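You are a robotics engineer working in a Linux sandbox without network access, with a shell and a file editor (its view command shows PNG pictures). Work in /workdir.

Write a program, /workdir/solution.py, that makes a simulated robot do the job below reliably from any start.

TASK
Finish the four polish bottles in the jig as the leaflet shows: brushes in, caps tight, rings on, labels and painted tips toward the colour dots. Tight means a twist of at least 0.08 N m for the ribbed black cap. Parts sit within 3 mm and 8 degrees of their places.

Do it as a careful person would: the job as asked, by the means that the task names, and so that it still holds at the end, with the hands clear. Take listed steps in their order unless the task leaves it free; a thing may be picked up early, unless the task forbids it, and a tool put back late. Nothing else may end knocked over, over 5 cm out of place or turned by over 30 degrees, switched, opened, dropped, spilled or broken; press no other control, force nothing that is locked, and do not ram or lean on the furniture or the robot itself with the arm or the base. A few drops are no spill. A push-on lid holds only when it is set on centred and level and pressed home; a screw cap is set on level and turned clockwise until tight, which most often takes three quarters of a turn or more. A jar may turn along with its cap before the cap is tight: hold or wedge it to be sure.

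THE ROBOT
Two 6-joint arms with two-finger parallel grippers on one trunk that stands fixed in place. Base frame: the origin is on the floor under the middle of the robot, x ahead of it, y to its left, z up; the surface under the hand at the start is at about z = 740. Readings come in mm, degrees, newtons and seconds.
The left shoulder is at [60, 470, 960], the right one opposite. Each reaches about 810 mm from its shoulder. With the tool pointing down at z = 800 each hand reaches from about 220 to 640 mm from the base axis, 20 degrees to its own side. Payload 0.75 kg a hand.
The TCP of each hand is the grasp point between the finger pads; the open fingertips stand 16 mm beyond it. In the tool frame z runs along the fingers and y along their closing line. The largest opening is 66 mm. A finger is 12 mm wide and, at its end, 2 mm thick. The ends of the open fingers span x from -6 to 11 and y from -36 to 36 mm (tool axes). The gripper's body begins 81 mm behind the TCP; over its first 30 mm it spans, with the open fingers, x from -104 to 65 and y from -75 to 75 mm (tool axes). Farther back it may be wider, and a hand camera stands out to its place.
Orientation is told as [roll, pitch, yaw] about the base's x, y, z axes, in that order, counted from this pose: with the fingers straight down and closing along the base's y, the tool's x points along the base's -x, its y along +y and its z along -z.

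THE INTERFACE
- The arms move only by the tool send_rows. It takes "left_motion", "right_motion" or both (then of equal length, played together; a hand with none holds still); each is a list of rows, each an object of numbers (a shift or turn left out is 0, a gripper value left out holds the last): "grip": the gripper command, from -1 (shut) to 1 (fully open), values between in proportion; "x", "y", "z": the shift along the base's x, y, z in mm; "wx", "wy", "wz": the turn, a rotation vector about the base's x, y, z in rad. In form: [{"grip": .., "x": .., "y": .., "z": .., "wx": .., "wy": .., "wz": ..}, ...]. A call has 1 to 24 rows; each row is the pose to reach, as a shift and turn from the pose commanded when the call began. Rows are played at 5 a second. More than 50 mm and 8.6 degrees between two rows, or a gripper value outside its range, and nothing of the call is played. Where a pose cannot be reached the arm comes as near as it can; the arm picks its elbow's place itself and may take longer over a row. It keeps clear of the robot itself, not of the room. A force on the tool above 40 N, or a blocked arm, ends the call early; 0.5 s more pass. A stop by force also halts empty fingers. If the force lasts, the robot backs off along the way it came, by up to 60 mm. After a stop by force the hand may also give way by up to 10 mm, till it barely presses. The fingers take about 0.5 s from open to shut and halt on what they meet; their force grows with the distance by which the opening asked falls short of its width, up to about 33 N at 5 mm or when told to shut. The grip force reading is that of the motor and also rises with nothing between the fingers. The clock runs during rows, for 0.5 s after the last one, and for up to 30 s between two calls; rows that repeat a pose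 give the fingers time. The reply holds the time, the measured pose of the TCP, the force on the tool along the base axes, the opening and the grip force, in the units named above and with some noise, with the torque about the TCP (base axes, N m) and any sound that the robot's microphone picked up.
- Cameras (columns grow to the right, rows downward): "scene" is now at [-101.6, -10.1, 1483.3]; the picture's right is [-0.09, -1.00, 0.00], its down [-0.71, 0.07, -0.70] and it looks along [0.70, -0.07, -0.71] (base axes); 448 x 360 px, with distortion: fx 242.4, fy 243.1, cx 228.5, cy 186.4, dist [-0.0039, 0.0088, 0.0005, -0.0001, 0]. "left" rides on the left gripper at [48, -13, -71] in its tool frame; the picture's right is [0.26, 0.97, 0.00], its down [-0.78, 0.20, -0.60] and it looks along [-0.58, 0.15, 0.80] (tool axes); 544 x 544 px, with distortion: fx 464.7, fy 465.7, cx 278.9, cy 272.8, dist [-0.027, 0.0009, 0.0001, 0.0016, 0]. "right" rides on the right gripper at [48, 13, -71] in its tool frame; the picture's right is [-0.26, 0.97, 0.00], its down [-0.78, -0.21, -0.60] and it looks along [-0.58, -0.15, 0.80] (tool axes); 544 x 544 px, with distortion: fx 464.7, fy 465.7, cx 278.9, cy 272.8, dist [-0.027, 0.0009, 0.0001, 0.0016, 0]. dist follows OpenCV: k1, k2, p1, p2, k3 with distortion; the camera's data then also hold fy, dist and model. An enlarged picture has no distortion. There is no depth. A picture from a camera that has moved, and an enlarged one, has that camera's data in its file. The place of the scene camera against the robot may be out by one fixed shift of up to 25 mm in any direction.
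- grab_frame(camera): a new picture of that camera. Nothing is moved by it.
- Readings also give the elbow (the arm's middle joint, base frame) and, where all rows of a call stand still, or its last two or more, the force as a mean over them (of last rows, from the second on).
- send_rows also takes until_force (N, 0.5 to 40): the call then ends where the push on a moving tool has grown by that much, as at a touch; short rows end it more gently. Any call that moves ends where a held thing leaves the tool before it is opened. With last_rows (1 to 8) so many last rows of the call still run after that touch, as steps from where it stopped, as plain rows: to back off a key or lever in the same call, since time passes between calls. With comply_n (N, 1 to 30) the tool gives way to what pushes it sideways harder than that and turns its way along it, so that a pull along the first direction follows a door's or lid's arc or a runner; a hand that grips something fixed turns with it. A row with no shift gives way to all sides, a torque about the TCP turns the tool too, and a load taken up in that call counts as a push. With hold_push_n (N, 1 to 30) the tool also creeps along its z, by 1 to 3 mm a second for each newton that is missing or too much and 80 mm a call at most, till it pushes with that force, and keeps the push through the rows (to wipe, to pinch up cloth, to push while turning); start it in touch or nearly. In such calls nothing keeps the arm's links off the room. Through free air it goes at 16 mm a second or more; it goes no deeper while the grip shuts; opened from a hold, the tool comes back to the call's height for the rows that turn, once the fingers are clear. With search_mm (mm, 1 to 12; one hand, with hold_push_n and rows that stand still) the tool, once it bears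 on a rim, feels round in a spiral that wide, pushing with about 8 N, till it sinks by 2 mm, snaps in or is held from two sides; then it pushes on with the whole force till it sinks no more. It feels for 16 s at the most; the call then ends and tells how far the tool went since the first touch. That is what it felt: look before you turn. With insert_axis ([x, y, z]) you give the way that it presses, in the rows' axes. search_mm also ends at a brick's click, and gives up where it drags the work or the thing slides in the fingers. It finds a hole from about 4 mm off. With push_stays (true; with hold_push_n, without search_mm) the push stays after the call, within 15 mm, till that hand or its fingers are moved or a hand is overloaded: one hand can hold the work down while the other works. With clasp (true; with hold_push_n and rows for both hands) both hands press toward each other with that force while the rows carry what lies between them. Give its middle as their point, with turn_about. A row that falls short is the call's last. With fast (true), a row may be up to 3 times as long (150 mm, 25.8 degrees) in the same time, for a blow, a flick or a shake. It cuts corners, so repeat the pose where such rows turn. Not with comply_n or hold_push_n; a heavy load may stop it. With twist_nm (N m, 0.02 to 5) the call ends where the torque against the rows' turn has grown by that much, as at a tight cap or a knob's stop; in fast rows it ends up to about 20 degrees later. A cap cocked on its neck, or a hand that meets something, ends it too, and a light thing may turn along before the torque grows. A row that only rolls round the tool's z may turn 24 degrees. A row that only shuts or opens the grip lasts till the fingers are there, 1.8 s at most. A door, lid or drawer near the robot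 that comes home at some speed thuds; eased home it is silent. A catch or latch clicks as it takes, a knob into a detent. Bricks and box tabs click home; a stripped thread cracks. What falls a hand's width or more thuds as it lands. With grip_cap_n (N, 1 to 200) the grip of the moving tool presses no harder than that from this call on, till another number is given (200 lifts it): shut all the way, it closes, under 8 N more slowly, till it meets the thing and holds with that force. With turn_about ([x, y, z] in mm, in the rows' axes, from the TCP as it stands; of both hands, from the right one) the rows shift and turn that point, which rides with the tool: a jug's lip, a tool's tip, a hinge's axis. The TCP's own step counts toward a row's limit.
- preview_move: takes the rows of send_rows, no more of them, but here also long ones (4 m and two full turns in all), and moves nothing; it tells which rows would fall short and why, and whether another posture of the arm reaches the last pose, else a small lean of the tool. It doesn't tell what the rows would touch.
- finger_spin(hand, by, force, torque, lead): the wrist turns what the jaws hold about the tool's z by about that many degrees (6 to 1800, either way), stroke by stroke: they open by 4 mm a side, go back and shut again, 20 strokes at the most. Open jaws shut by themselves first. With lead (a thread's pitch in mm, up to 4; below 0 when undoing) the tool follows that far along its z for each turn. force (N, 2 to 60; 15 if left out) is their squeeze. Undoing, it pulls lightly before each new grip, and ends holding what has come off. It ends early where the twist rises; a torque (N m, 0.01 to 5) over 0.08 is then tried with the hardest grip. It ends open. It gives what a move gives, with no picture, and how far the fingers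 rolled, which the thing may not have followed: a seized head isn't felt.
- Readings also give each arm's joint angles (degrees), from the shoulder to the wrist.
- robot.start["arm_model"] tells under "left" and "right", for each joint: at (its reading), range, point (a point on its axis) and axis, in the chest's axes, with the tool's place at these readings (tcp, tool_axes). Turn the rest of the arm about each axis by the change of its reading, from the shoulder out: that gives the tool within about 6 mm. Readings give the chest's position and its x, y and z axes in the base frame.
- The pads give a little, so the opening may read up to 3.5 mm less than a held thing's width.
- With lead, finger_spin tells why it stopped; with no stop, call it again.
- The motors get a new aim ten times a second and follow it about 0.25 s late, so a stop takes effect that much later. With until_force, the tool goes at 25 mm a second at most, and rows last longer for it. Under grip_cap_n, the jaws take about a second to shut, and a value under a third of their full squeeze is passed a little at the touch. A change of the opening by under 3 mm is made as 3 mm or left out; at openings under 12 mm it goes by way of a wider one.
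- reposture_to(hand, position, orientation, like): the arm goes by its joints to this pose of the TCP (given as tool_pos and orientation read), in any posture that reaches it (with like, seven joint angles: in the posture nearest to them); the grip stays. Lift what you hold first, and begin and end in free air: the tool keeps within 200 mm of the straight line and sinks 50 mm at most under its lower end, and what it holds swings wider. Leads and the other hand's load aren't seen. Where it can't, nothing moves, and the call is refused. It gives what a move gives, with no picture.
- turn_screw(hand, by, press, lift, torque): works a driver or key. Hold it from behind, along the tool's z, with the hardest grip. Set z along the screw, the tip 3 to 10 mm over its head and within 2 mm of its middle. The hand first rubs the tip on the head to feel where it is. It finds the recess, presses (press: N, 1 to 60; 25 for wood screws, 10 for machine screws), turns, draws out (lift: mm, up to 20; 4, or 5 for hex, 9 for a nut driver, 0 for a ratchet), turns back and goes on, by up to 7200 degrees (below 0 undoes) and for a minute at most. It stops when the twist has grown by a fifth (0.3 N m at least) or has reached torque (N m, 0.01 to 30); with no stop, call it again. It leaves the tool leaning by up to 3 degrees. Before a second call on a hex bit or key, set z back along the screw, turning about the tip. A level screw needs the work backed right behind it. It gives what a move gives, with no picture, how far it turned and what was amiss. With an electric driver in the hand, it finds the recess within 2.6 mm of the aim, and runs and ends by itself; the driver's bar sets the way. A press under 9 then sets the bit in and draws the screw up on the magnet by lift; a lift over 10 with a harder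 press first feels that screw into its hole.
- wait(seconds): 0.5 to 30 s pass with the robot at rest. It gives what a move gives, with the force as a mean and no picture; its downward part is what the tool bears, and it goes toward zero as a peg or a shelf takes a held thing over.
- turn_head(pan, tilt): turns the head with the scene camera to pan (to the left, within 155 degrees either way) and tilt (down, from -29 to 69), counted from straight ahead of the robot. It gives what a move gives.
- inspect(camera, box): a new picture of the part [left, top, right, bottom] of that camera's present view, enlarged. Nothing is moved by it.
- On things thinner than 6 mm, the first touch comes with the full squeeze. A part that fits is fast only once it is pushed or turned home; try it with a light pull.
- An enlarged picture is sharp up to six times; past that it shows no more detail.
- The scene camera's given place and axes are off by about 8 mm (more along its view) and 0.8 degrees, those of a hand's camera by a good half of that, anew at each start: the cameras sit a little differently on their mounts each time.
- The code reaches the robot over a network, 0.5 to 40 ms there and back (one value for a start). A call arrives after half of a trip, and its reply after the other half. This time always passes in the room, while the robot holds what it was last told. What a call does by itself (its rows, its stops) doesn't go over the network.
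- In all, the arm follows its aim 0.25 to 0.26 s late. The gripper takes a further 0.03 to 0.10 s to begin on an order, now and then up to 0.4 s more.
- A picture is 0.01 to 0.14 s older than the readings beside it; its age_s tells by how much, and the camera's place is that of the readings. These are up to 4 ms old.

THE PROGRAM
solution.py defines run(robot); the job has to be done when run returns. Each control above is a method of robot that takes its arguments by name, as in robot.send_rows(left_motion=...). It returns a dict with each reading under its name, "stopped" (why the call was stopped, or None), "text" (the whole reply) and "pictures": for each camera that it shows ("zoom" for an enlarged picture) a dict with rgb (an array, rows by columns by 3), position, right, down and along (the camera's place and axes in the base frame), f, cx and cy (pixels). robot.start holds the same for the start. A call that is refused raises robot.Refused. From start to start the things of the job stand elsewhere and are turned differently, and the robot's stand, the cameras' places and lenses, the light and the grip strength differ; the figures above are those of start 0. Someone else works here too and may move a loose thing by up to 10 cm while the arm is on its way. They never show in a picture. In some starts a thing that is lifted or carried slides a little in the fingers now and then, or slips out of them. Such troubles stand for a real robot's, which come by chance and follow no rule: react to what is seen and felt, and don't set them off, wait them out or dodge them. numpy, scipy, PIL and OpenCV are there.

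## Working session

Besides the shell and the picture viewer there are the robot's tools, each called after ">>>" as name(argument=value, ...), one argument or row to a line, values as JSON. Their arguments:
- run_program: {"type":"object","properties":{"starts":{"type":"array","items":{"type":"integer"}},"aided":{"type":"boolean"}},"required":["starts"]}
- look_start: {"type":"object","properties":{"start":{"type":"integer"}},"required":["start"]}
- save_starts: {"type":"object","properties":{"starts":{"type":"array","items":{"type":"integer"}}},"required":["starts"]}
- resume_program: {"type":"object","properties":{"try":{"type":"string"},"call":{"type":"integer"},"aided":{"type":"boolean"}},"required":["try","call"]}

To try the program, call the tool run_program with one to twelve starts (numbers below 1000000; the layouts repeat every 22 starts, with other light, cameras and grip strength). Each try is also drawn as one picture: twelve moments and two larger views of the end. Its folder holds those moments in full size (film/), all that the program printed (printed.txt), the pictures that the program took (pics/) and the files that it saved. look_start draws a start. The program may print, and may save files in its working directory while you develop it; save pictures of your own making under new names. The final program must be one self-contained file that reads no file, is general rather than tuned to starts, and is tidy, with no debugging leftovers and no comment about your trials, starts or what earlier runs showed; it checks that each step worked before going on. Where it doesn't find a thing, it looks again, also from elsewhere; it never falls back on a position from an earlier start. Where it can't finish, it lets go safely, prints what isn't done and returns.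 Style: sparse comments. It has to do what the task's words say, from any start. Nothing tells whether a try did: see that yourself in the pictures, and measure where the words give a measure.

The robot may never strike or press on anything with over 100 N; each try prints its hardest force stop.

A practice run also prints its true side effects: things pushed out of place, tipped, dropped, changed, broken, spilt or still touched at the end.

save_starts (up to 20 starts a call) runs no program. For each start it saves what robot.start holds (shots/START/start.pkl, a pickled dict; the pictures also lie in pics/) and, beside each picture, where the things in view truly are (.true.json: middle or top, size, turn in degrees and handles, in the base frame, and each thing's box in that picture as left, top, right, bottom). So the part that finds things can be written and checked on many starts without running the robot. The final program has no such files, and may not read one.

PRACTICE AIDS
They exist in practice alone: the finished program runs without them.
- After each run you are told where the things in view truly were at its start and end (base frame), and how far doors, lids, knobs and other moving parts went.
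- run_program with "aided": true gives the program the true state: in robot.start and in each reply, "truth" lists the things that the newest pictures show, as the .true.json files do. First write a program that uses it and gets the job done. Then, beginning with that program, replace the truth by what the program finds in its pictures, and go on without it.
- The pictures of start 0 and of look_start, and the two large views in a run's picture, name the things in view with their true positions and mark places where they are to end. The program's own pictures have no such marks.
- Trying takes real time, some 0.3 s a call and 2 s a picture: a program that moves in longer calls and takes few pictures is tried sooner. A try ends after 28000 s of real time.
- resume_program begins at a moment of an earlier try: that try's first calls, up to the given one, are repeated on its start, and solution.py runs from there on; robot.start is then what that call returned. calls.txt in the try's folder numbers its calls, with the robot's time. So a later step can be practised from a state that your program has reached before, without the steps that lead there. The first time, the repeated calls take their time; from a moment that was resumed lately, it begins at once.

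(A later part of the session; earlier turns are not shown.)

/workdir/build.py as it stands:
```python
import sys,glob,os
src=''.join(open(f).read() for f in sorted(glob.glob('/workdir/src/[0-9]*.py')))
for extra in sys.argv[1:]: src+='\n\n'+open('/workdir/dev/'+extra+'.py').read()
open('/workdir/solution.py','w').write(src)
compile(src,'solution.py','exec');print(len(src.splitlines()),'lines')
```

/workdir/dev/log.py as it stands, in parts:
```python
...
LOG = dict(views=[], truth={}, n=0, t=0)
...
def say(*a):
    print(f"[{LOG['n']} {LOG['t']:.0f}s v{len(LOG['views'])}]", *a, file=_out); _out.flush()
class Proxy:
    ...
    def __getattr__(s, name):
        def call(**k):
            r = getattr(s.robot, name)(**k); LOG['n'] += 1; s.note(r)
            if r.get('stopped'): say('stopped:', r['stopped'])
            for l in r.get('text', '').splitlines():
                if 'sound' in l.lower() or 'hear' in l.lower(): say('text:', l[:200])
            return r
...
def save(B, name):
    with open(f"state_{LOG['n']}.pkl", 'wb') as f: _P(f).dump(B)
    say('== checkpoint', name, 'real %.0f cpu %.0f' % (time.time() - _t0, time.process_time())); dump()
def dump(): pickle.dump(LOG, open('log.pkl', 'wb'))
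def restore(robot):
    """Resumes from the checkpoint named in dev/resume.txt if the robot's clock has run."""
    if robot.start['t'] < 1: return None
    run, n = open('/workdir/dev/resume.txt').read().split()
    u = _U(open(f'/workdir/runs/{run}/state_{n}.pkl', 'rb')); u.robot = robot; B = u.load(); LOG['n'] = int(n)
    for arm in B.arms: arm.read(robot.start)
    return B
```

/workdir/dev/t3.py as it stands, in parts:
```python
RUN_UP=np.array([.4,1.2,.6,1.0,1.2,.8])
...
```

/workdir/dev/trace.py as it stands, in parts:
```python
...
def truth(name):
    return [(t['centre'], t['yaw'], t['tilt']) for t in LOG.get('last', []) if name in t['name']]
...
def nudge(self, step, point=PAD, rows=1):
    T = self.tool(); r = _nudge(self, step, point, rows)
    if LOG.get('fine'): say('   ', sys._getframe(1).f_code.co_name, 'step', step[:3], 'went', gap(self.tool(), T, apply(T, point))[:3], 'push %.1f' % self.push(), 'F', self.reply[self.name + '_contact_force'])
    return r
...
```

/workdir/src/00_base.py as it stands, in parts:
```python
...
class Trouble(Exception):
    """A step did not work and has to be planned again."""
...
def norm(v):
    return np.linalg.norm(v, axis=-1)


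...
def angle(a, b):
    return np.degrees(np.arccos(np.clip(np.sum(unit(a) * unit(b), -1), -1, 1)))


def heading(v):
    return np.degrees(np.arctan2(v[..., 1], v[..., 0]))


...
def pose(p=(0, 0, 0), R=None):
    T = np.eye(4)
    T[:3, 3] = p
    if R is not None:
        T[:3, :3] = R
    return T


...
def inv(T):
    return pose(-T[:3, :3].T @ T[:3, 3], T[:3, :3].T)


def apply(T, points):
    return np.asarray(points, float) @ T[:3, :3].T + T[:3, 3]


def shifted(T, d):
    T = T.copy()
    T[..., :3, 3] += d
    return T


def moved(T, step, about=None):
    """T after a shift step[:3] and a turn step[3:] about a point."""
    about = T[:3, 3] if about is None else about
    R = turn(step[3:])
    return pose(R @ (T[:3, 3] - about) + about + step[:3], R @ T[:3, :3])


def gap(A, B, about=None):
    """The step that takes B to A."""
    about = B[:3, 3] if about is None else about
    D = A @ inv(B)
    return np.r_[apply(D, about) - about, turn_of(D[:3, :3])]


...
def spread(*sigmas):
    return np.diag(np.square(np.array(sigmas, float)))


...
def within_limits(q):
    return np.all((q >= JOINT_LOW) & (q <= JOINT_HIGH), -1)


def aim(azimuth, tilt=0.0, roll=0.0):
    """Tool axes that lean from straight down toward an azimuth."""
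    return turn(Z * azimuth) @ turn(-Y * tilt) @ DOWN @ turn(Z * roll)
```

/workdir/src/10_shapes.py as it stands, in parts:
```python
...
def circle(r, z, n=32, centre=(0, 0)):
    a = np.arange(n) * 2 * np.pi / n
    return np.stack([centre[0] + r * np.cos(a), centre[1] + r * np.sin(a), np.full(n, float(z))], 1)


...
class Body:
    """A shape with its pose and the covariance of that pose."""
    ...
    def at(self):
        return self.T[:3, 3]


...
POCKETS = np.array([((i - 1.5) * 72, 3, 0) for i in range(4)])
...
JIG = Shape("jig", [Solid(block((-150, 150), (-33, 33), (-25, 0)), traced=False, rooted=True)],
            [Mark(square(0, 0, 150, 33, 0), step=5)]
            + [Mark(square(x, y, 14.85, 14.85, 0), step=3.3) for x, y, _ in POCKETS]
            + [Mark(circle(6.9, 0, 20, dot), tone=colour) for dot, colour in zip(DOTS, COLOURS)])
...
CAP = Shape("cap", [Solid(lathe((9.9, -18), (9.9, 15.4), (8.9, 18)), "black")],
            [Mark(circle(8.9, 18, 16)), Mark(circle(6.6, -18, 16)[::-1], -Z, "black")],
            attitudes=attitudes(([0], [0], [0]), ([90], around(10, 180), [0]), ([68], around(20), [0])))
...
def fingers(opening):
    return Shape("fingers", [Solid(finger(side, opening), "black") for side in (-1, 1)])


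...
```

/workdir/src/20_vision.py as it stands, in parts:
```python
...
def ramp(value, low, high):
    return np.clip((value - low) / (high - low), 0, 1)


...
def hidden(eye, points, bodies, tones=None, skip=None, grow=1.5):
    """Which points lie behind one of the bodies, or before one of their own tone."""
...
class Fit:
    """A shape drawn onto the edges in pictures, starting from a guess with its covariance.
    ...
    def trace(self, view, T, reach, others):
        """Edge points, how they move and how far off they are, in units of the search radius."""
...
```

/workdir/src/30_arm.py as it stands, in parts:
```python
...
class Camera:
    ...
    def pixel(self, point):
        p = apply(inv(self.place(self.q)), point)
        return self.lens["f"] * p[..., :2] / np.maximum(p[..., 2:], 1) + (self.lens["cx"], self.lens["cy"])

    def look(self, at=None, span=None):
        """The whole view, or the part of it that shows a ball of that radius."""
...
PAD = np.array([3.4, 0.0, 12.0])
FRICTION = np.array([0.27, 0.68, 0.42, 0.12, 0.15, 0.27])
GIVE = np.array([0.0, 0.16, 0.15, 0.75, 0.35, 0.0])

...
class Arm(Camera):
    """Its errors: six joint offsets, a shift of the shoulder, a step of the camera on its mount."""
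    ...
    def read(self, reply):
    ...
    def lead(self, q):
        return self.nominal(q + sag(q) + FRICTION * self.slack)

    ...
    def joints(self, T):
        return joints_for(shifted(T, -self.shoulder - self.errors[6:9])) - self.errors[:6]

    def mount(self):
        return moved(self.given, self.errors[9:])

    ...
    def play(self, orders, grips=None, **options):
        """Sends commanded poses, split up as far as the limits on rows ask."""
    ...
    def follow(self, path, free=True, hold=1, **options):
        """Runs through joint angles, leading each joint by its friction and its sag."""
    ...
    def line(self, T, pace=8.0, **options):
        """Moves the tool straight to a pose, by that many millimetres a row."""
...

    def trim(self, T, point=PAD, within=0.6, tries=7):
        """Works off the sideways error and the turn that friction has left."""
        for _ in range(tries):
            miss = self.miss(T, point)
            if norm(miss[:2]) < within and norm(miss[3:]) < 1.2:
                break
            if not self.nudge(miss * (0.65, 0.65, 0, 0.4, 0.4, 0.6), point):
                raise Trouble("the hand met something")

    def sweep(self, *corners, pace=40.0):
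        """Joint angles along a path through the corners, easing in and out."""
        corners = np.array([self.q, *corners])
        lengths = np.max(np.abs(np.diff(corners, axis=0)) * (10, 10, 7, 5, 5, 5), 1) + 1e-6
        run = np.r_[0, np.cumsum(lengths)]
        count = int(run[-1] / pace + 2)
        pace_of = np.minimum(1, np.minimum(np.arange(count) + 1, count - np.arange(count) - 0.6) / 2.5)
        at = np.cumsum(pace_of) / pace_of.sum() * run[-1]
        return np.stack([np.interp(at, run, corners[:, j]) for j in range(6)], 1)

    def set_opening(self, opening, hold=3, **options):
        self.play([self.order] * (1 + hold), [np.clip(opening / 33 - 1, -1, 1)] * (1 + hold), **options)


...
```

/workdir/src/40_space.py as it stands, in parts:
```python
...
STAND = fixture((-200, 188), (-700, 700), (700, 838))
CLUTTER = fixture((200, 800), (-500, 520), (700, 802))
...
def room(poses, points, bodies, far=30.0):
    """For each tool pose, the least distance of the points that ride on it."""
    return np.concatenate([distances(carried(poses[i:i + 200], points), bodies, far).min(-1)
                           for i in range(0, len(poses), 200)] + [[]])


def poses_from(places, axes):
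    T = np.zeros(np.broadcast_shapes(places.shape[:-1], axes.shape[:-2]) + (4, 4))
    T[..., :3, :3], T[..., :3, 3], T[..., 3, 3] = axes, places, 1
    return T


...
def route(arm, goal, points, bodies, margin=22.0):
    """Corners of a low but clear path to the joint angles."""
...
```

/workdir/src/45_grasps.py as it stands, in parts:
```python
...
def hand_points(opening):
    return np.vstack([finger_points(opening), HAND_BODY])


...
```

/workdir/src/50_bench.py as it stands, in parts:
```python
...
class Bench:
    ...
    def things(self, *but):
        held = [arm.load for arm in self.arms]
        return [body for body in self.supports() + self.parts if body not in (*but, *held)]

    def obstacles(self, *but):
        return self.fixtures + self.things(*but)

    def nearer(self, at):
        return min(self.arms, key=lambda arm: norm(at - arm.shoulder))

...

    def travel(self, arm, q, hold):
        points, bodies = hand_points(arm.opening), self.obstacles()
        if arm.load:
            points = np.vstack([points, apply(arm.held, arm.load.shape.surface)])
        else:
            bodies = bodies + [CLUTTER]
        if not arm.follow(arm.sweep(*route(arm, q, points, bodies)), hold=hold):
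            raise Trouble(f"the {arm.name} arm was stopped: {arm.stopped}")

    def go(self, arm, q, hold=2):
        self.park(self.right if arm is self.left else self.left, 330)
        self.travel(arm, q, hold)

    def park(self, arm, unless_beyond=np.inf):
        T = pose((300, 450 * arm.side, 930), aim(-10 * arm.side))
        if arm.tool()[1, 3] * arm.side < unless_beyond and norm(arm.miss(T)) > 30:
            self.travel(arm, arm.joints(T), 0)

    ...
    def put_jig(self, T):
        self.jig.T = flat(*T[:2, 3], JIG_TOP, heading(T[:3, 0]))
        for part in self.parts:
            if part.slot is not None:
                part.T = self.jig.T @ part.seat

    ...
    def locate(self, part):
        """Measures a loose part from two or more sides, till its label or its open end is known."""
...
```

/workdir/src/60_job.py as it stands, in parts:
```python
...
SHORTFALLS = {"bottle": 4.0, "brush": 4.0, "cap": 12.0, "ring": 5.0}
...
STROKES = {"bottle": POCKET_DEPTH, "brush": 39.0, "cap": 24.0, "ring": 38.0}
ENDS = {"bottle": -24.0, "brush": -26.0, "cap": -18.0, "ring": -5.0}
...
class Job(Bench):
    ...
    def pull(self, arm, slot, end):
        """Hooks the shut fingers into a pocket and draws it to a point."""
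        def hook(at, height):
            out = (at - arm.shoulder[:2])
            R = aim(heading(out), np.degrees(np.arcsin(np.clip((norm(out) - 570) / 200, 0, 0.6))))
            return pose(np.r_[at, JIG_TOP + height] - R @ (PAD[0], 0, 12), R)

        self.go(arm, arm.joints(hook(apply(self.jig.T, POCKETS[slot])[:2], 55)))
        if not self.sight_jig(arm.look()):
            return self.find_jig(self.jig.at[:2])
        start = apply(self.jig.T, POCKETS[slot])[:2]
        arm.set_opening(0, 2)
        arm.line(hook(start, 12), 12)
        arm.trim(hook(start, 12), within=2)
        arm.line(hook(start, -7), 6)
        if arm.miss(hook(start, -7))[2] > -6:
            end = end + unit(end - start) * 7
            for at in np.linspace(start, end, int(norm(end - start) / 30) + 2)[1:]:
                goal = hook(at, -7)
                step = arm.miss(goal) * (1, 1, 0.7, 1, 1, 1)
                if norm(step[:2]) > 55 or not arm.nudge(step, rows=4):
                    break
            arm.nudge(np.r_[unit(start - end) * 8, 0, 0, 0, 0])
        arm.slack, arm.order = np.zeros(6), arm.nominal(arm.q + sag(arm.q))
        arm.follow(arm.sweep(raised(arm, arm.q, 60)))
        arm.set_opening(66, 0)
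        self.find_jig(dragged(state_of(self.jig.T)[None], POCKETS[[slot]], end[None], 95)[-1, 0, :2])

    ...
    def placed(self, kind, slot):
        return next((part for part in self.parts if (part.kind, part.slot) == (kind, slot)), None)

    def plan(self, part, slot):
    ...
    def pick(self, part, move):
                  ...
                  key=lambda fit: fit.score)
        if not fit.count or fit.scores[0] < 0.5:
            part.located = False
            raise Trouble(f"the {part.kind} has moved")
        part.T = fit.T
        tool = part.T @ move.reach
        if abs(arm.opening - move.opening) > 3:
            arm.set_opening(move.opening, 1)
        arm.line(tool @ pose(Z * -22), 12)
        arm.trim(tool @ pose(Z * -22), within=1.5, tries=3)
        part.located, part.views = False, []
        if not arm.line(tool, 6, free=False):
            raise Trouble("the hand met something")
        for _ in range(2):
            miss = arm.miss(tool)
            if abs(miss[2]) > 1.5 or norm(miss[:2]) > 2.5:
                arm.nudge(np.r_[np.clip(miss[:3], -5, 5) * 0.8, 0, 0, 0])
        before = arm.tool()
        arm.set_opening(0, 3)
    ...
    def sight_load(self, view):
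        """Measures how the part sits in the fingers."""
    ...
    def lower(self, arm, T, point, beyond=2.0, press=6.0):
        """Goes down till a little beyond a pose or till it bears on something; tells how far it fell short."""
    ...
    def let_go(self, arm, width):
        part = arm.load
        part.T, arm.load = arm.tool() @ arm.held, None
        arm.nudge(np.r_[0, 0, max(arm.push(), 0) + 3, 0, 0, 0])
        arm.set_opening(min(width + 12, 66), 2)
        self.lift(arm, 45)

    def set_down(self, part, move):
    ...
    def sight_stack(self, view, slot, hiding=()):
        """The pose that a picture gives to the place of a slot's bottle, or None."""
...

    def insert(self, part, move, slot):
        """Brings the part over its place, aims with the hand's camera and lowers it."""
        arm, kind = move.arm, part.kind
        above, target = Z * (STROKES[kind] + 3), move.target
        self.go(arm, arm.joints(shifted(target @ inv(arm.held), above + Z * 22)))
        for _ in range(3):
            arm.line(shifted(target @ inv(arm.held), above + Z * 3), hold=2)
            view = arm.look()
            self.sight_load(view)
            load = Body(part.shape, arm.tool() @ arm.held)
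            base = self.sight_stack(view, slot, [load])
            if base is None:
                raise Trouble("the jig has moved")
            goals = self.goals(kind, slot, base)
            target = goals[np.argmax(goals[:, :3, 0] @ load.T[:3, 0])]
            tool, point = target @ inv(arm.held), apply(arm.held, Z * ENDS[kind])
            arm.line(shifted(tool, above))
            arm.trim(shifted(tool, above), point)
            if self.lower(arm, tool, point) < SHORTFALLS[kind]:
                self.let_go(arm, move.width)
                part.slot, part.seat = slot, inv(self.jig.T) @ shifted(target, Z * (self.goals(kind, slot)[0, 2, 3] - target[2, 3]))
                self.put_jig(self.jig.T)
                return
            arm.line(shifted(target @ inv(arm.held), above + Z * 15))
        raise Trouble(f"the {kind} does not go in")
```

```bash
cd /workdir && python3 - <<'E'
p='src/30_arm.py';s=open(p).read()
old=s[s.index('    def trim(self'):s.index('    def sweep(self')]
new='''    def settle(self, T, point=PAD, onward=-Z, within=0.6, tries=5):
        """Runs up to a pose, each joint from the side on which it will go on, till friction leaves little miss."""
        trend = self.joints(shifted(T, onward * 15)) - self.joints(T)
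        self.slack, mark = np.where(trend < -0.05, -1.0, 1.0), T
        for count in range(tries):
            q = self.joints(mark)
            if not np.isfinite(q).all():
                raise Trouble("out of reach")
            path = [q - self.slack * (RUN_UP + 2 * FRICTION)] * 2 + [q - self.slack * RUN_UP * k for k in (0.6, 0.3, 0, 0)]
            if not self.play([self.lead(q) for q in path]):
                raise Trouble("the hand met something")
            miss = self.miss(T, point)
            if norm(np.cross(miss[:3], onward)) < within * (1 + 0.15 * count) and norm(miss[:3]) < 2.5:
                break
            mark = moved(mark, miss * (0.6, 0.6, 0.6, 0.3, 0.3, 0.3), apply(mark, point))
        self.order = self.lead(self.q)

'''
s=s.replace(old,new)
s=s.replace('GIVE = np','RUN_UP = np.array([0.4, 1.2, 0.6, 1.0, 1.2, 0.8])\nGIVE = np')
open(p,'w').write(s)
p='src/60_job.py';s=open(p).read()
s=s.replace('''        arm.line(hook(start, 12), 12)
        arm.trim(hook(start, 12), within=2)
''','''        arm.line(hook(start, 22), 12)
        arm.settle(hook(start, 12), within=2)
''')
s=s.replace('''        arm.line(tool @ pose(Z * -22), 12)
        arm.trim(tool @ pose(Z * -22), within=1.5, tries=3)
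''','''        arm.line(tool @ pose(Z * -32), 12, hold=0)
        arm.settle(tool @ pose(Z * -26), onward=tool[:3, 2], within=1.2, tries=3)
''')
old=s[s.index('    def insert(self'):]
new='''    def outlook(self, arm, gate, slot):
        """Joint angles near a pose at which the slot shows past the fingers and their load."""
        marks = apply(self.jig.T, np.vstack([circle(r, z, 8, POCKETS[slot]) for r, z in ((15, 20), (6, 32), (20, 0), (33, 0))]))
        shifts = np.vstack([Z * 6, circle(22, 12, 8), circle(44, 18, 8), circle(44, 45, 8)])
        tools = poses_from(gate[:3, 3] + shifts, gate[:3, :3])
        q, costs = arm.joints(tools), norm(shifts) / 200
        costs += 5 * ramp(room(tools, self.riders(arm), self.obstacles()), 8, 4) + 10 * ~within_limits(q)
        for i, tool in enumerate(tools):
            screens = [Body(fingers(arm.opening), tool), Body(arm.load.shape, tool @ arm.held)]
            shown = np.all(np.abs(arm.pixel(apply(arm.tool() @ inv(tool), marks)) / arm.size - 0.5) < 0.5, 1)
            costs[i] += np.mean(hidden(apply(tool, arm.mount()[:3, 3]), marks, screens) | ~shown)
        return q[costs.argmin()]

    def insert(self, part, move, slot):
        """Brings the part over its place, aims with the hand's camera and lowers it."""
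        arm, kind = move.arm, part.kind
        above, target = Z * (STROKES[kind] + 4), move.target
        for _ in range(3):
            self.go(arm, self.outlook(arm, shifted(target @ inv(arm.held), above), slot))
            view = arm.look()
            self.sight_load(view)
            load = Body(part.shape, arm.tool() @ arm.held)
            base = self.sight_stack(view, slot, [load])
            if base is None:
                raise Trouble("the jig has moved")
            goals = self.goals(kind, slot, base)
            target = goals[np.argmax(goals[:, :3, 0] @ load.T[:3, 0])]
            tool, point = target @ inv(arm.held), apply(arm.held, Z * ENDS[kind])
            arm.line(shifted(tool, above + Z * 10), hold=0)
            arm.settle(shifted(tool, above), point)
            if self.lower(arm, tool, point) < SHORTFALLS[kind]:
                self.let_go(arm, move.width)
                part.slot, part.seat = slot, inv(self.jig.T) @ shifted(target, Z * (self.goals(kind, slot)[0, 2, 3] - target[2, 3]))
                self.put_jig(self.jig.T)
                return
            arm.line(shifted(tool, above + Z * 10))
        raise Trouble(f"the {kind} does not go in")

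    def tighten(self, slot):
        cap = self.placed("cap", slot)
        arm = self.nearer(cap.at)
        out = heading(cap.at - arm.shoulder)
        self.go(arm, arm.joints(pose(cap.at + Z * 55, aim(out))))
        arm.set_opening(50, 2)
        view = arm.look()
        base = self.sight_stack(view, slot)
        fit = Fit([view], CAP, self.goals("cap", slot, base)[0], spread(0.7, 0.7, 5, 3, 3, 1), self.things(cap), 5)
        say("cap", fit.score, fit.count, (inv(base) @ fit.T)[:3, 3], angle(fit.T[:3, 2], Z))
        tool = pose(fit.T[:3, 3] + Z * 12, aim(out))
        arm.settle(shifted(tool, Z * 26), Z * 8)
        arm.line(tool, 6, free=False)
        say("miss", arm.miss(tool, Z * 8))
        return arm
'''
s=s.replace(old,new)
open(p,'w').write(s)
p='src/50_bench.py';s=open(p).read()
s=s.replace('''    def travel(self, arm, q, hold):
        points, bodies = hand_points(arm.opening), self.obstacles()
        if arm.load:
            points = np.vstack([points, apply(arm.held, arm.load.shape.surface)])
        else:
            bodies = bodies + [CLUTTER]
        if not arm.follow(arm.sweep(*route(arm, q, points, bodies)), hold=hold):
''','''    def riders(self, arm):
        """Points of the hand and its load."""
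        load = [apply(arm.held, arm.load.shape.surface)] if arm.load else []
        return np.vstack([hand_points(arm.opening), *load])

    def travel(self, arm, q, hold):
        bodies = self.obstacles() + [CLUTTER] * (arm.load is None)
        if not arm.follow(arm.sweep(*route(arm, q, self.riders(arm), bodies)), hold=hold):
''')
open(p,'w').write(s)
p='dev/trace.py';s=open(p).read()
s+='''_settle = Arm.settle
def settle(self, T, point=PAD, *a, **k):
    n = LOG['n']; _settle(self, T, point, *a, **k); say('settle', LOG['n'] - n, self.miss(T, point))
Arm.settle = settle
'''
open(p,'w').write(s)
E
cat > dev/t2.py <<'E'
def run(robot):
    robot=Proxy(robot);B=restore(robot);LOG['fine']=1
    try:
        for p in B.parts: p.views=[]
        part=min((p for p in B.parts if p.kind=='cap'),key=lambda p:p.at[0]);slot=0
        for k in range(4):
            if not part.located: B.locate(part)
            move=B.plan(part,slot);B.pick(part,move)
            if move.final: break
            B.set_down(part,move)
        B.insert(part,move,slot);move.arm.look();say(truth('cap'))
        save(B,'cap')
        arm=B.tighten(slot);arm.look();say(truth('cap'));save(B,'grip')
        for k in range(3):
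            r=robot.finger_spin(hand=arm.name,by=360,lead=2.5,torque=.12);arm.read(r);say(r['text']);arm.look();say(truth('cap'),truth('pink bottle'))
    except Exception: traceback.print_exc()
    dump()
E
python3 build.py log trace t2
```

```text
1995 lines
```

>>> resume_program(
  try="020_start1",
  call=443,
  aided=true,
)

```text
start 1: the program ran to its end; ended at 765 s after 38 calls; force stops 0; side effects: pb cap1 is still touched; picture: runs/022_start1/film.png
truly, at the start (base frame, mm): capping jig middle [538.0, 131.0, 752.0], turned 13.0 degrees; square pink bottle middle [609.0, 272.0, 772.0], turned -90.0 degrees; pink swatch ring middle [542.0, 348.0, 753.0], turned -90.0 degrees; square teal bottle middle [477.0, 272.0, 772.0], turned -90.0 degrees; bottle brush middle [543.0, -209.0, 778.0], turned -90.0 degrees; teal swatch ring middle [686.0, 369.0, 753.0], turned 0.0 degrees; square purple bottle middle [669.0, 243.0, 772.0], turned -24.0 degrees; bottle brush middle [609.0, -209.0, 778.0], turned -90.0 degrees; purple swatch ring middle [476.0, 348.0, 753.0], turned -90.0 degrees; square orange bottle middle [543.0, 272.0, 772.0], turned -90.0 degrees; bottle brush middle [675.0, -209.0, 778.0], turned -90.0 degrees; orange swatch ring middle [608.0, 348.0, 753.0], turned -90.0 degrees; ribbed black cap middle [496.0, -156.0, 754.0], turned 46.0 degrees; ribbed black cap middle [427.0, -161.0, 750.0], turned 153.0 degrees; ribbed black cap middle [459.0, -339.0, 750.0], turned -56.0 degrees; ribbed black cap middle [498.0, -295.0, 758.0], turned 150.0 degrees
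truly, at the end (base frame, mm): capping jig middle [369.0, -41.0, 752.0], turned 52.0 degrees; square pink bottle middle [299.0, -125.0, 773.0], turned 52.0 degrees; bottle brush middle [300.0, -124.0, 785.0], turned -75.0 degrees; pink swatch ring middle [542.0, 348.0, 753.0], turned -90.0 degrees; square teal bottle middle [344.0, -68.0, 773.0], turned 52.0 degrees; teal swatch ring middle [686.0, 369.0, 753.0], turned 0.0 degrees; square purple bottle middle [388.0, -11.0, 773.0], turned 52.0 degrees; purple swatch ring middle [476.0, 348.0, 753.0], turned -90.0 degrees; square orange bottle middle [433.0, 46.0, 773.0], turned 52.0 degrees; orange swatch ring middle [608.0, 348.0, 753.0], turned -90.0 degrees; ribbed black cap middle [283.0, -107.0, 846.0], turned 66.0 degrees; ribbed black cap middle [459.0, -339.0, 750.0], turned -56.0 degrees; ribbed black cap middle [494.0, -299.0, 758.0], turned 150.0 degrees; brush board middle [573.0, -248.0, 765.0], turned -89.0 degrees; bottle board middle [576.0, 310.0, 744.0], turned -90.0 degrees; black powder jar middle [446.0, -490.0, 761.0], turned -90.0 degrees
Traceback (most recent call last):
  File "solution.py", line 1989, in run
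    B.insert(part,move,slot);move.arm.look();say(truth('cap'))
    ~~~~~~~~^^^^^^^^^^^^^^^^
  File "solution.py", line 1847, in insert
    raise Trouble("the jig has moved")
<run_path>.Trouble: the jig has moved
```

```bash
cd /workdir && W=420 ./lg | grep -v "^left\|chest\|head pan\|elbow"
```

```text
## 022_start1
[448 709s v2] locate bla-cap (421.5,-161.4,749.1) yaw 151 tilt 90.4 views 2 oriented True
[448 709s v2] plan bla-cap right final False cost 6.6 w 19.8 open 36 tilt 1/15 camup -0.0/-0.0 to (345.0,-265.0,749.9) yaw 108 tilt 90.0
[454 723s v3] settle 1 [-0.1 0.51 0.19 0.17 -0.23 -0.43]
[457 728s v3] pick bla-cap (420.2,-162.8,749.6) yaw 151 tilt 90.4 opening 18.8 held [ 0.37 0. -0.2 ]
[460 736s v4] sight_load 0.86 n73 [-0.23 0.06 -0.43 -0.12 0.44 0.1 ] sd [0.06 0.09 0.15 0.47 1.29 0.22]
[462 738s v4] lower step [-0.34 0.26 -2.83] went [-0.35 0.03 -3.2 ] push -0.4 F [1.0, 0.5, 3.5]
[463 739s v4] lower step [-0.16 0.24 -2.68] went [-0.72 0.51 -2.6 ] push -0.3 F [-1.3, -1.3, 3.4]
[464 740s v4] lower step [ 0.2 -0.01 -2.64] went [-0.6 -0.15 -0.25] push 2.1 F [-2.0, -1.1, 8.2]
[465 741s v4] lower step [ 0.5 0.06 -2.5 ] went [ 0.1 0. -0.1] push 4.5 F [-4.9, -3.4, 14.1]
[466 742s v4] lower step [ 0. 0. -2.5] went [ 0.1 0.09 -0.3 ] push 6.7 F [-5.9, -5.4, 20.6]
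[466 742s v4] lower short -0.8 miss [ 0.8 0.03 0.78 0.02 -0.01 -0.14] F [-5.9, -5.4, 20.6]
[467 742s v4] let_go step [0. 0. 9.67] went [-1.02 -0.58 0.8 ] push -2.3 F [-1.4, -1.4, 0.4]
[469 746s v4] plan bla-cap right final True cost 4.9 w 19.8 open 36 tilt 36/54 camup -0.6/0.8 to (293.6,-124.0,805.0) yaw 172 tilt 0.0
[475 754s v5] settle 1 [-0.61 0.21 -0.11 -0.09 0.35 -0.04]
[478 759s v5] pick bla-cap (340.5,-265.4,749.9) yaw -72 tilt 90.3 opening 18.8 held [-0.28 -0. 0.17]
[481 765s v6] sight_load 0.88 n65 [ 0.33 0.14 0.35 0.15 0.34 -0.14] sd [0.11 0.07 0.19 0.23 0.18 1.2 ]
[481 765s v6] sight_jig right FAILED
[481 765s v6] sight_stack FAILED
```

```bash
cd /workdir && ./vw 022_start1 0-5 3 0.7
```

```text
(no output)
```

View /workdir/m1.png

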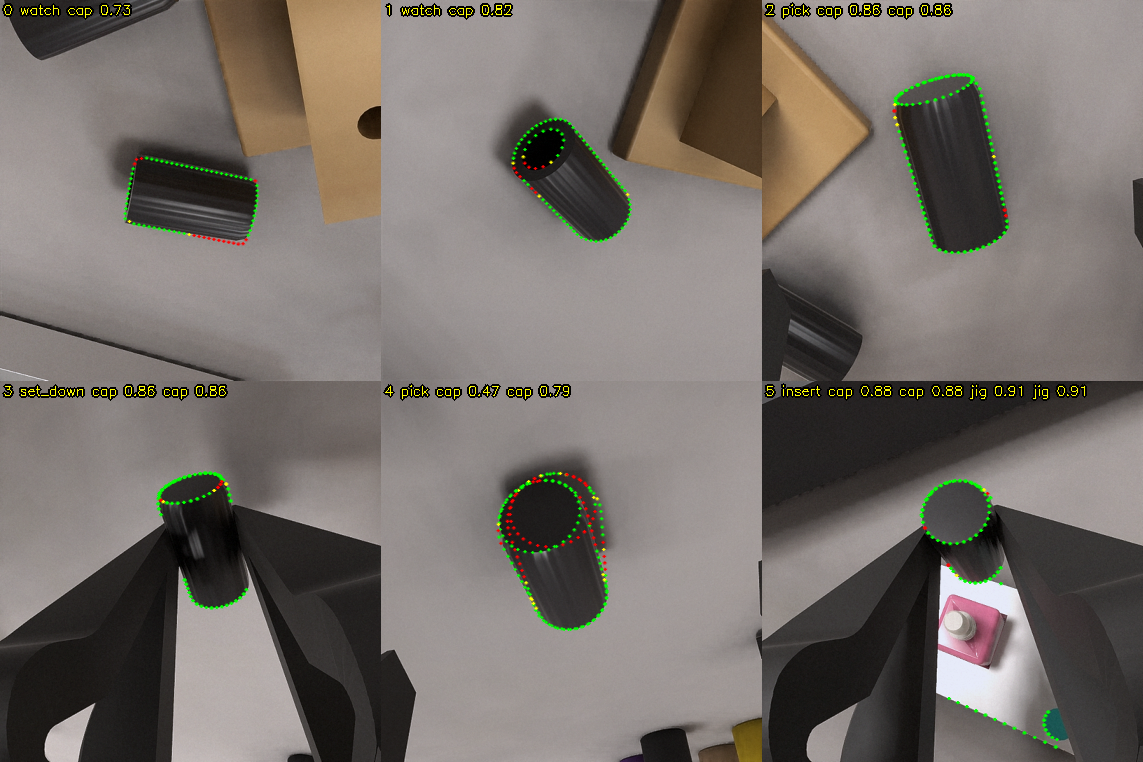

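```bash
cd /workdir && python3 - <<'E'
p='src/60_job.py';s=open(p).read()
old=s[s.index('    def outlook(self'):s.index('    def insert(self')]
new='''    def outlook(self, arm, gate, slot):
        """Joint angles near a pose at which the slot and enough of the jig show past the fingers and their load."""
        own = np.vstack([circle(r, z, 8, POCKETS[slot]) for r, z in ((15, 20), (6, 32), (20, 0))])
        marks = apply(self.jig.T, np.vstack([own] + [mark.points for mark in JIG.marks]))
        shifts = np.vstack([Z * 8] + [circle(r, z, 8) for r, z in ((22, 12), (44, 18), (44, 45), (70, 45))])
        tools = poses_from(gate[:3, 3] + shifts, gate[:3, :3])
        q, costs = arm.joints(tools), norm(shifts) / 200
        costs += 5 * ramp(room(tools, self.riders(arm), self.obstacles()), 8, 4) + 10 * ~within_limits(q)
        for i, tool in enumerate(tools):
            screens = [Body(fingers(arm.opening), tool), Body(arm.load.shape, tool @ arm.held), STAND]
            shown = np.all(np.abs(arm.pixel(apply(arm.tool() @ inv(tool), marks)) / arm.size - 0.5) < 0.5, 1)
            shown &= ~hidden(apply(tool, arm.mount()[:3, 3]), marks, screens)
            costs[i] += 1 - shown[:len(own)].mean() + ramp(shown[len(own):].sum(), 130, 50)
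        return q[costs.argmin()]

'''
s=s.replace(old,new)
open(p,'w').write(s)
E
python3 build.py log trace t2
```

```text
1997 lines
```

>>> resume_program(
  try="020_start1",
  call=443,
  aided=true,
)

```text
start 1: the program ran to its end; ended at 983 s after 65 calls; force stops 0; side effects: pb jig is still touched; picture: runs/023_start1/film.png
truly, at the start (base frame, mm): capping jig middle [538.0, 131.0, 752.0], turned 13.0 degrees; square pink bottle middle [609.0, 272.0, 772.0], turned -90.0 degrees; pink swatch ring middle [542.0, 348.0, 753.0], turned -90.0 degrees; square teal bottle middle [477.0, 272.0, 772.0], turned -90.0 degrees; bottle brush middle [543.0, -209.0, 778.0], turned -90.0 degrees; teal swatch ring middle [686.0, 369.0, 753.0], turned 0.0 degrees; square purple bottle middle [669.0, 243.0, 772.0], turned -24.0 degrees; bottle brush middle [609.0, -209.0, 778.0], turned -90.0 degrees; purple swatch ring middle [476.0, 348.0, 753.0], turned -90.0 degrees; square orange bottle middle [543.0, 272.0, 772.0], turned -90.0 degrees; bottle brush middle [675.0, -209.0, 778.0], turned -90.0 degrees; orange swatch ring middle [608.0, 348.0, 753.0], turned -90.0 degrees; ribbed black cap middle [496.0, -156.0, 754.0], turned 46.0 degrees; ribbed black cap middle [427.0, -161.0, 750.0], turned 153.0 degrees; ribbed black cap middle [459.0, -339.0, 750.0], turned -56.0 degrees; ribbed black cap middle [498.0, -295.0, 758.0], turned 150.0 degrees
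truly, at the end (base frame, mm): capping jig middle [368.0, -41.0, 752.0], turned 52.0 degrees; square pink bottle middle [299.0, -124.0, 773.0], turned 52.0 degrees; pink swatch ring middle [542.0, 348.0, 753.0], turned -90.0 degrees; square teal bottle middle [344.0, -68.0, 773.0], turned 52.0 degrees; teal swatch ring middle [686.0, 369.0, 753.0], turned 0.0 degrees; square purple bottle middle [388.0, -11.0, 773.0], turned 52.0 degrees; purple swatch ring middle [476.0, 348.0, 753.0], turned -90.0 degrees; square orange bottle middle [433.0, 46.0, 773.0], turned 52.0 degrees; orange swatch ring middle [608.0, 348.0, 753.0], turned -90.0 degrees; ribbed black cap middle [299.0, -124.0, 810.0], turned -3.0 degrees; ribbed black cap middle [459.0, -339.0, 750.0], turned -56.0 degrees; brush board middle [573.0, -248.0, 765.0], turned -89.0 degrees; bottle board middle [576.0, 310.0, 744.0], turned -90.0 degrees; black powder jar middle [446.0, -490.0, 761.0], turned -90.0 degrees; yellow powder jar middle [511.0, -490.0, 761.0], turned -90.0 degrees
```

```bash
cd /workdir && W=420 ./lg | grep -v "^left\|chest\|head pan\|elbow" | tail -n +16
```

```text
[470 743s v4] plan bla-cap right final True cost 5.0 w 19.8 open 36 tilt 36/54 camup -0.6/0.8 to (293.6,-124.0,805.0) yaw 172 tilt 0.0
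[476 751s v5] settle 1 [ 0.43 0.59 -0.1 0.01 -0.08 0.01]
[479 756s v5] pick bla-cap (345.0,-265.1,749.5) yaw 146 tilt 90.6 opening 18.8 held [-0.56 -0. -0.06]
[482 762s v6] sight_load 0.62 n65 [ 0.12 0.19 -0.3 -0.06 0.25 -0.01] sd [0.1 0.08 0.22 0.27 0.17 1.17]
[482 762s v6] sight_stack off jig [-0.56 -0.29 6.91] yaw -0.0
[485 768s v6] settle 2 [-0.16 0.07 0.45 -0.08 0.14 0.05]
[486 769s v6] lower step [-0.08 0.03 -4. ] went [ 0.09 0.4 -3.69] push 0.3 F [-7.5, -5.5, 3.4]
[487 770s v6] lower step [-0.12 -0.16 -6. ] went [-0.1 0.16 -5.54] push 0.7 F [-7.5, -6.2, 3.0]
[488 772s v6] lower step [-0.07 -0.25 -7.31] went [-0.41 0.02 -7.11] push 0.8 F [-7.2, -5.9, 3.5]
[489 772s v6] lower step [ 0.13 -0.26 -5.6 ] went [ 0.09 0.15 -4.08] push 2.3 F [-5.0, -3.6, 3.1]
[490 773s v6] lower step [ 0.09 -0.33 -3.56] went [-0. 0.22 -0.11] push 5.7 F [-7.3, -6.7, 7.8]
[491 774s v6] lower step [ 0. -0. -2.26] went [ 0.26 0.23 -0.07] push 7.8 F [-6.1, -8.0, 11.8]
[491 774s v6] lower short 6.9 miss [-0.08 -1.13 -6.95 -0.46 -0.21 -0.34] F [-6.1, -8.0, 11.8]
[492 775s v6] let_go step [ 0. 0. 10.84] went [-0. -0.08 0.32] push -2.7 F [-3.2, -3.1, 0.7]
[495 778s v7] [([369.0, -41.0, 752.0], 52.0, 0), ([495.0, -155.0, 750.0], 9.0, 90), ([299.0, -123.0, 811.0], 67.0, 0), ([459.0, -339.0, 750.0], -56.0, 90), ([494.0, -299.0, 758.0], 150.0, 90)]
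[495 778s v7] == checkpoint cap real 33 cpu 3
[498 783s v8] sight_stack off jig [0.27 0.5 7.38] yaw -0.1
[498 783s v8] cap 0.8550437794532991 85 [-0.39 -0.09 38.54] 0.4878782460779516
[500 787s v8] settle 2 [-0.15 -0.27 -1.85 -0.37 0.19 0.01]
[501 789s v8] miss [ 0.55 -0.27 0.39 0.04 -0.08 0.49]
[502 789s v9] [([369.0, -41.0, 752.0], 52.0, 0), ([495.0, -155.0, 750.0], 9.0, 90), ([299.0, -123.0, 811.0], 67.0, 0), ([459.0, -339.0, 750.0], -56.0, 90), ([494.0, -299.0, 758.0], 150.0, 90)]
[502 789s v9] == checkpoint grip real 36 cpu 3
[503 849s v9] t: 849.0
right_tool_pos: [297.0, -111.9, 801.7]
right_orientation: [-1.8, 2.8, -105.7]
right_contact_force: [-2.9, -5.0, 1.7]
right_mean force: [-3.07, -4.36, 1.79]
right_moment: [0.1, -0.02, 0.01]
right_opening: 66.0
right_gripper_force: 0.0
right_joint angles: [55.3, 28.2, 0.0, 102.4, 3.6, 47.3, 158.4]
fingers rolled: 72.0
strokes: 3
[504 849s v10] [([369.0, -41.0, 752.0], 52.0, 0), ([495.0, -155.0, 750.0], 9.0, 90), ([300.0, -124.0, 810.0], -1.0, 0), ([459.0, -339.0, 750.0], -56.0, 90), ([494.0, -299.0, 758.0], 150.0, 90)] [([300.0, -124.0, 773.0], 54.0, 0)]
[505 911s v10] t: 911.3
right_tool_pos: [302.0, -108.8, 786.1]
right_orientation: [-5.1, 2.3, -126.6]
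right_contact_force: [0.5, 0.2, 0.9]
right_mean force: [0.09, -0.31, 2.05]
right_moment: [-0.05, 0.08, 0.02]
right_opening: 66.0
right_gripper_force: 0.0
right_joint angles: [53.8, 30.8, 0.0, 101.6, 7.1, 45.5, 175.4]
fingers rolled: 3.0
strokes: 3
[506 911s v11] [([369.0, -41.0, 752.0], 52.0, 0), ([495.0, -155.0, 750.0], 9.0, 90), ([299.0, -124.0, 810.0], -2.0, 0), ([459.0, -339.0, 750.0], -56.0, 90), ([494.0, -299.0, 758.0], 150.0, 90)] [([299.0, -124.0, 773.0], 53.0, 0)]
[507 982s v11] stopped: the twist at the wrist rose to the torque asked for
[507 982s v11] t: 982.5
right_tool_pos: [300.7, -104.8, 786.1]
right_orientation: [-6.2, 1.1, -127.4]
right_contact_force: [0.4, 2.7, 1.2]
right_mean force: [0.3, 2.85, 1.22]
right_moment: [-0.12, 0.01, -0.04]
right_opening: 65.6
right_gripper_force: 0.0
right_joint angles: [53.8, 31.7, 0.0, 99.9, 8.4, 47.4, 175.4]
fingers rolled: 7.0
strokes: 2
stopped: the twist at the wrist rose to the torque asked for
[508 982s v12] [([368.0, -41.0, 752.0], 52.0, 0), ([495.0, -155.0, 750.0], 9.0, 90), ([299.0, -124.0, 810.0], -3.0, 0), ([459.0, -339.0, 750.0], -56.0, 90), ([494.0, -299.0, 758.0], 150.0, 90)] [([299.0, -124.0, 773.0], 52.0, 0)]
```

```bash
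cd /workdir && ./vw 023_start1 5-10 3 0.7; cat > dev/t2.py <<'E'
def run(robot):
    robot=Proxy(robot);B=restore(robot)
    try:
        arm=B.right
        def note(tag):
            arm.look(arm.tool()[:3,3],10)
            c=[t for t in LOG['last'] if 'ribbed' in t['name'] and t['centre'][2]>790];b=[t['yaw'] for t in LOG['last'] if 'pink bottle' in t['name'] or 'jig' in t['name']]
            say(tag,'q5 %.1f lag %.2f'%(arm.q[5],gap(arm.order,arm.tool())[3:]@arm.tool()[:3,2]),'at',arm.tool()[:3,3],'F',arm.reply['right_contact_force'],'M',arm.reply['right_moment'],'o',arm.opening,[(t['centre'],t['yaw'],t['tilt']) for t in c],b)
        def roll(by,pace,**k):
            n=int(abs(by)/pace+.99);z=arm.tool()[:3,2]
            rows=[dict(zip(('wx','wy','wz'),map(float,np.radians(z*by*(i+1)/n)))) for i in range(n)]
            arm.read(robot.send_rows(right_motion=rows,**k));arm.order=moved(arm.order,np.r_[0,0,0,z*by])
        note('start');roll(-150,20);note('back')
        arm.set_opening(0,3);note('shut')
        for i in range(10):
            roll(30,10);note('turn')
            if abs(arm.reply['right_moment'][2])>.25: break
    except Exception: traceback.print_exc()
    dump()
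E
echo "023_start1 502" > dev/resume.txt; python3 build.py log trace t2
```

```text
1999 lines
```

View /workdir/m1.png

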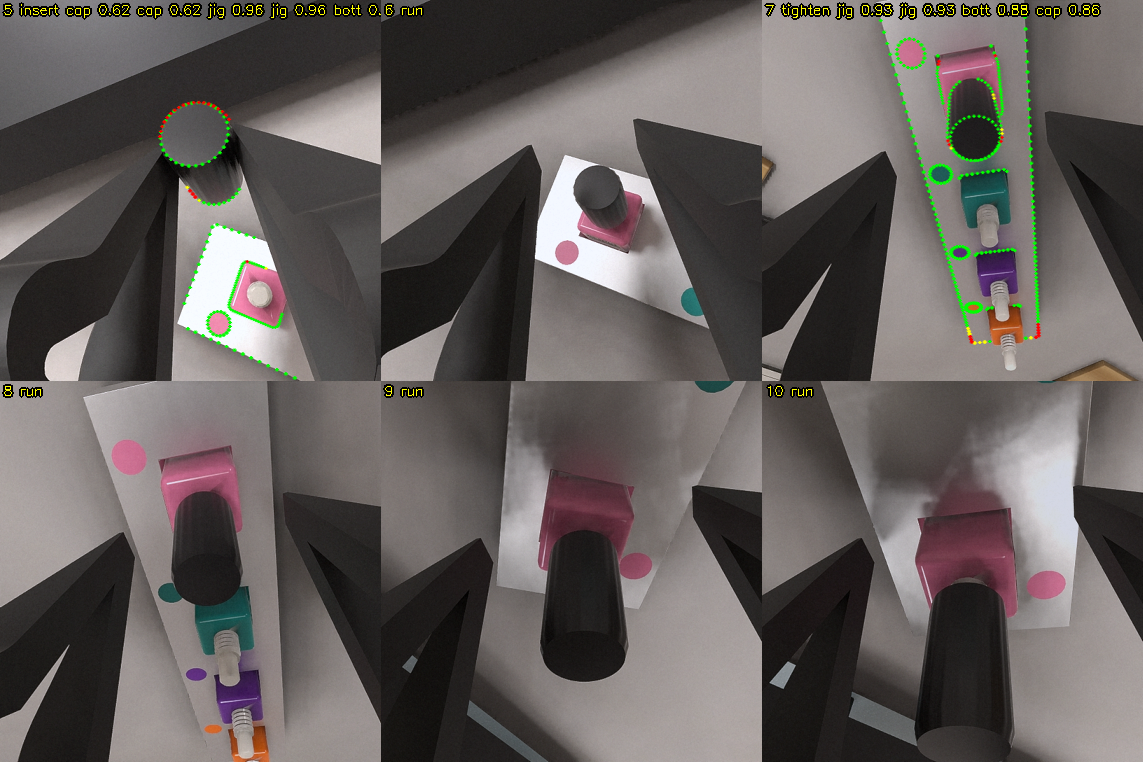

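>>> resume_program(
  try="023_start1",
  call=502,
  aided=true,
)

```text
start 1: the program ran to its end; ended at 804 s after 25 calls; force stops 0; side effects: pb cap1 is still touched; picture: runs/024_start1/film.png
truly, at the start (base frame, mm): capping jig middle [538.0, 131.0, 752.0], turned 13.0 degrees; square pink bottle middle [609.0, 272.0, 772.0], turned -90.0 degrees; pink swatch ring middle [542.0, 348.0, 753.0], turned -90.0 degrees; square teal bottle middle [477.0, 272.0, 772.0], turned -90.0 degrees; bottle brush middle [543.0, -209.0, 778.0], turned -90.0 degrees; teal swatch ring middle [686.0, 369.0, 753.0], turned 0.0 degrees; square purple bottle middle [669.0, 243.0, 772.0], turned -24.0 degrees; bottle brush middle [609.0, -209.0, 778.0], turned -90.0 degrees; purple swatch ring middle [476.0, 348.0, 753.0], turned -90.0 degrees; square orange bottle middle [543.0, 272.0, 772.0], turned -90.0 degrees; bottle brush middle [675.0, -209.0, 778.0], turned -90.0 degrees; orange swatch ring middle [608.0, 348.0, 753.0], turned -90.0 degrees; ribbed black cap middle [496.0, -156.0, 754.0], turned 46.0 degrees; ribbed black cap middle [427.0, -161.0, 750.0], turned 153.0 degrees; ribbed black cap middle [459.0, -339.0, 750.0], turned -56.0 degrees; ribbed black cap middle [498.0, -295.0, 758.0], turned 150.0 degrees
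truly, at the end (base frame, mm): capping jig middle [372.0, -41.0, 752.0], turned 53.0 degrees; square pink bottle middle [302.0, -125.0, 776.0], turned 54.0 degrees; pink swatch ring middle [542.0, 348.0, 753.0], turned -90.0 degrees; teal swatch ring middle [686.0, 369.0, 753.0], turned 0.0 degrees; square purple bottle middle [391.0, -11.0, 773.0], turned 53.0 degrees; purple swatch ring middle [476.0, 348.0, 753.0], turned -90.0 degrees; square orange bottle middle [434.0, 47.0, 773.0], turned 53.0 degrees; orange swatch ring middle [608.0, 348.0, 753.0], turned -90.0 degrees; ribbed black cap middle [495.0, -155.0, 750.0], turned 9.0 degrees; ribbed black cap middle [296.0, -124.0, 811.0], turned 134.0 degrees; ribbed black cap middle [494.0, -299.0, 758.0], turned 150.0 degrees; brush board middle [573.0, -248.0, 765.0], turned -89.0 degrees; bottle board middle [576.0, 310.0, 744.0], turned -90.0 degrees
```

```bash
cd /workdir && W=420 ./lg
```

```text
## 024_start1
[503 789s v1] start q5 2.8 lag 3.50 at [ 292.2 -123.71 822.42] F [2.3, 1.0, 3.3] M [-0.07, 0.07, 0.04] o 50.0 [([299.0, -123.0, 811.0], 67.0, 0)] [52.0, 52.0]
[505 791s v2] back q5 -144.8 lag 2.65 at [ 289.98 -127.57 820.89] F [-4.4, -7.0, 1.2] M [0.03, -0.06, -0.09] o 50.0 [([299.0, -123.0, 811.0], 67.0, 0)] [52.0, 52.0]
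[507 792s v3] shut q5 -145.1 lag 3.26 at [ 287.41 -125.19 820.72] F [-4.6, -4.5, 0.7] M [0.13, 0.01, -0.05] o 19.2 [([299.0, -124.0, 812.0], 69.0, 2)] [52.0, 52.0]
[509 794s v4] turn q5 -113.3 lag 4.34 at [ 284.43 -118.87 821.19] F [-5.5, -2.4, 0.8] M [0.51, 0.13, 0.11] o 19.2 [([296.0, -120.0, 813.0], 40.0, 7)] [52.0, 52.0]
[511 795s v5] turn q5 -81.1 lag 4.39 at [ 287.73 -116.48 821.62] F [-1.1, 3.2, 0.6] M [0.54, -0.04, 0.15] o 19.2 [([299.0, -121.0, 814.0], 8.0, 7)] [53.0, 52.0]
[513 796s v6] turn q5 -48.6 lag 3.62 at [ 292.44 -120.16 820.85] F [4.8, 9.4, 0.5] M [0.06, 0.04, 0.08] o 19.2 [([302.0, -127.0, 814.0], -24.0, 1)] [53.0, 53.0]
[515 797s v7] turn q5 -16.7 lag 4.04 at [ 289.76 -120.86 819.38] F [2.0, 6.0, -0.6] M [0.18, 0.16, 0.15] o 18.8 [([296.0, -129.0, 813.0], -52.0, 6)] [53.0, 53.0]
[517 798s v8] turn q5 15.8 lag 4.33 at [ 286.75 -119.71 819.22] F [0.9, 8.2, -0.2] M [0.21, 0.62, 0.12] o 19.2 [([291.0, -127.0, 812.0], -80.0, 12)] [53.0, 53.0]
[519 799s v9] turn q5 48.2 lag 4.46 at [ 287.18 -119.71 819.67] F [-0.5, 6.1, -0.1] M [0.42, 0.59, 0.09] o 20.0 [([289.0, -125.0, 812.0], -108.0, 14)] [53.0, 53.0]
[521 800s v10] turn q5 81.1 lag 4.16 at [ 290.4 -119.55 820.76] F [1.3, 8.0, 1.2] M [0.2, 0.25, 0.09] o 20.4 [([292.0, -121.0, 812.0], -143.0, 12)] [53.0, 53.0]
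[523 802s v11] turn q5 113.4 lag 4.02 at [ 293.22 -121.69 821.28] F [1.0, 6.0, 0.0] M [0.04, 0.17, 0.07] o 19.2 [([297.0, -121.0, 813.0], -177.0, 8)] [53.0, 52.0]
[525 803s v12] turn q5 145.9 lag 4.45 at [ 289.77 -126.46 818.5 ] F [-1.0, 1.6, 0.3] M [-0.17, 0.57, 0.05] o 19.2 [([296.0, -124.0, 810.0], 157.0, 7)] [53.0, 53.0]
[527 804s v13] turn q5 174.5 lag 8.37 at [ 286.91 -126.96 818.21] F [-4.2, -1.2, 0.4] M [-0.13, 0.73, -0.02] o 20.4 [([296.0, -124.0, 811.0], 134.0, 10)] [53.0, 54.0]
```

```bash
cd /workdir && python3 - <<'E'
p='dev/log.py';s=open(p).read()
s=s.replace("""            if r.get('stopped'): say""","""            if name == 'send_rows': LOG.setdefault('moves', []).append((LOG['n'], {a: (b[-1] if a.endswith('motion') else b) for a, b in k.items()}, {a: b for a, b in r.items() if a not in ('pictures', 'text', 'truth')}))
            if r.get('stopped'): say""")
open(p,'w').write(s)
E
cat > dev/t3.py <<'E'
def run(robot):
    robot=Proxy(robot);B=Job(robot);rng=np.random.default_rng(1)
    LOG['start']={a:b for a,b in robot.start.items() if a not in('pictures','text','truth')}
    try:
        for arm in B.arms: B.park(arm)
        for arm in B.arms:
            for i in range(22):
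                while True:
                    T=pose((rng.uniform(290,520),arm.side*rng.uniform(-30,330),rng.uniform(880,930)),aim(-40*arm.side+rng.uniform(-30,30),rng.choice([0,0,20,40]),rng.uniform(-150,150)))
                    q=arm.joints(T)
                    if within_limits(q) and room(T[None],hand_points(66),[STAND,CLUTTER])[0]>25: break
                B.go(arm,q)
                arm.nudge(rng.normal(0,1,6)*(3,3,3,.5,.5,1))
                arm.play([arm.order]*3)
            B.park(arm)
    except Exception: traceback.print_exc()
    dump()
E
python3 build.py log trace t3
```

```text
1998 lines
```

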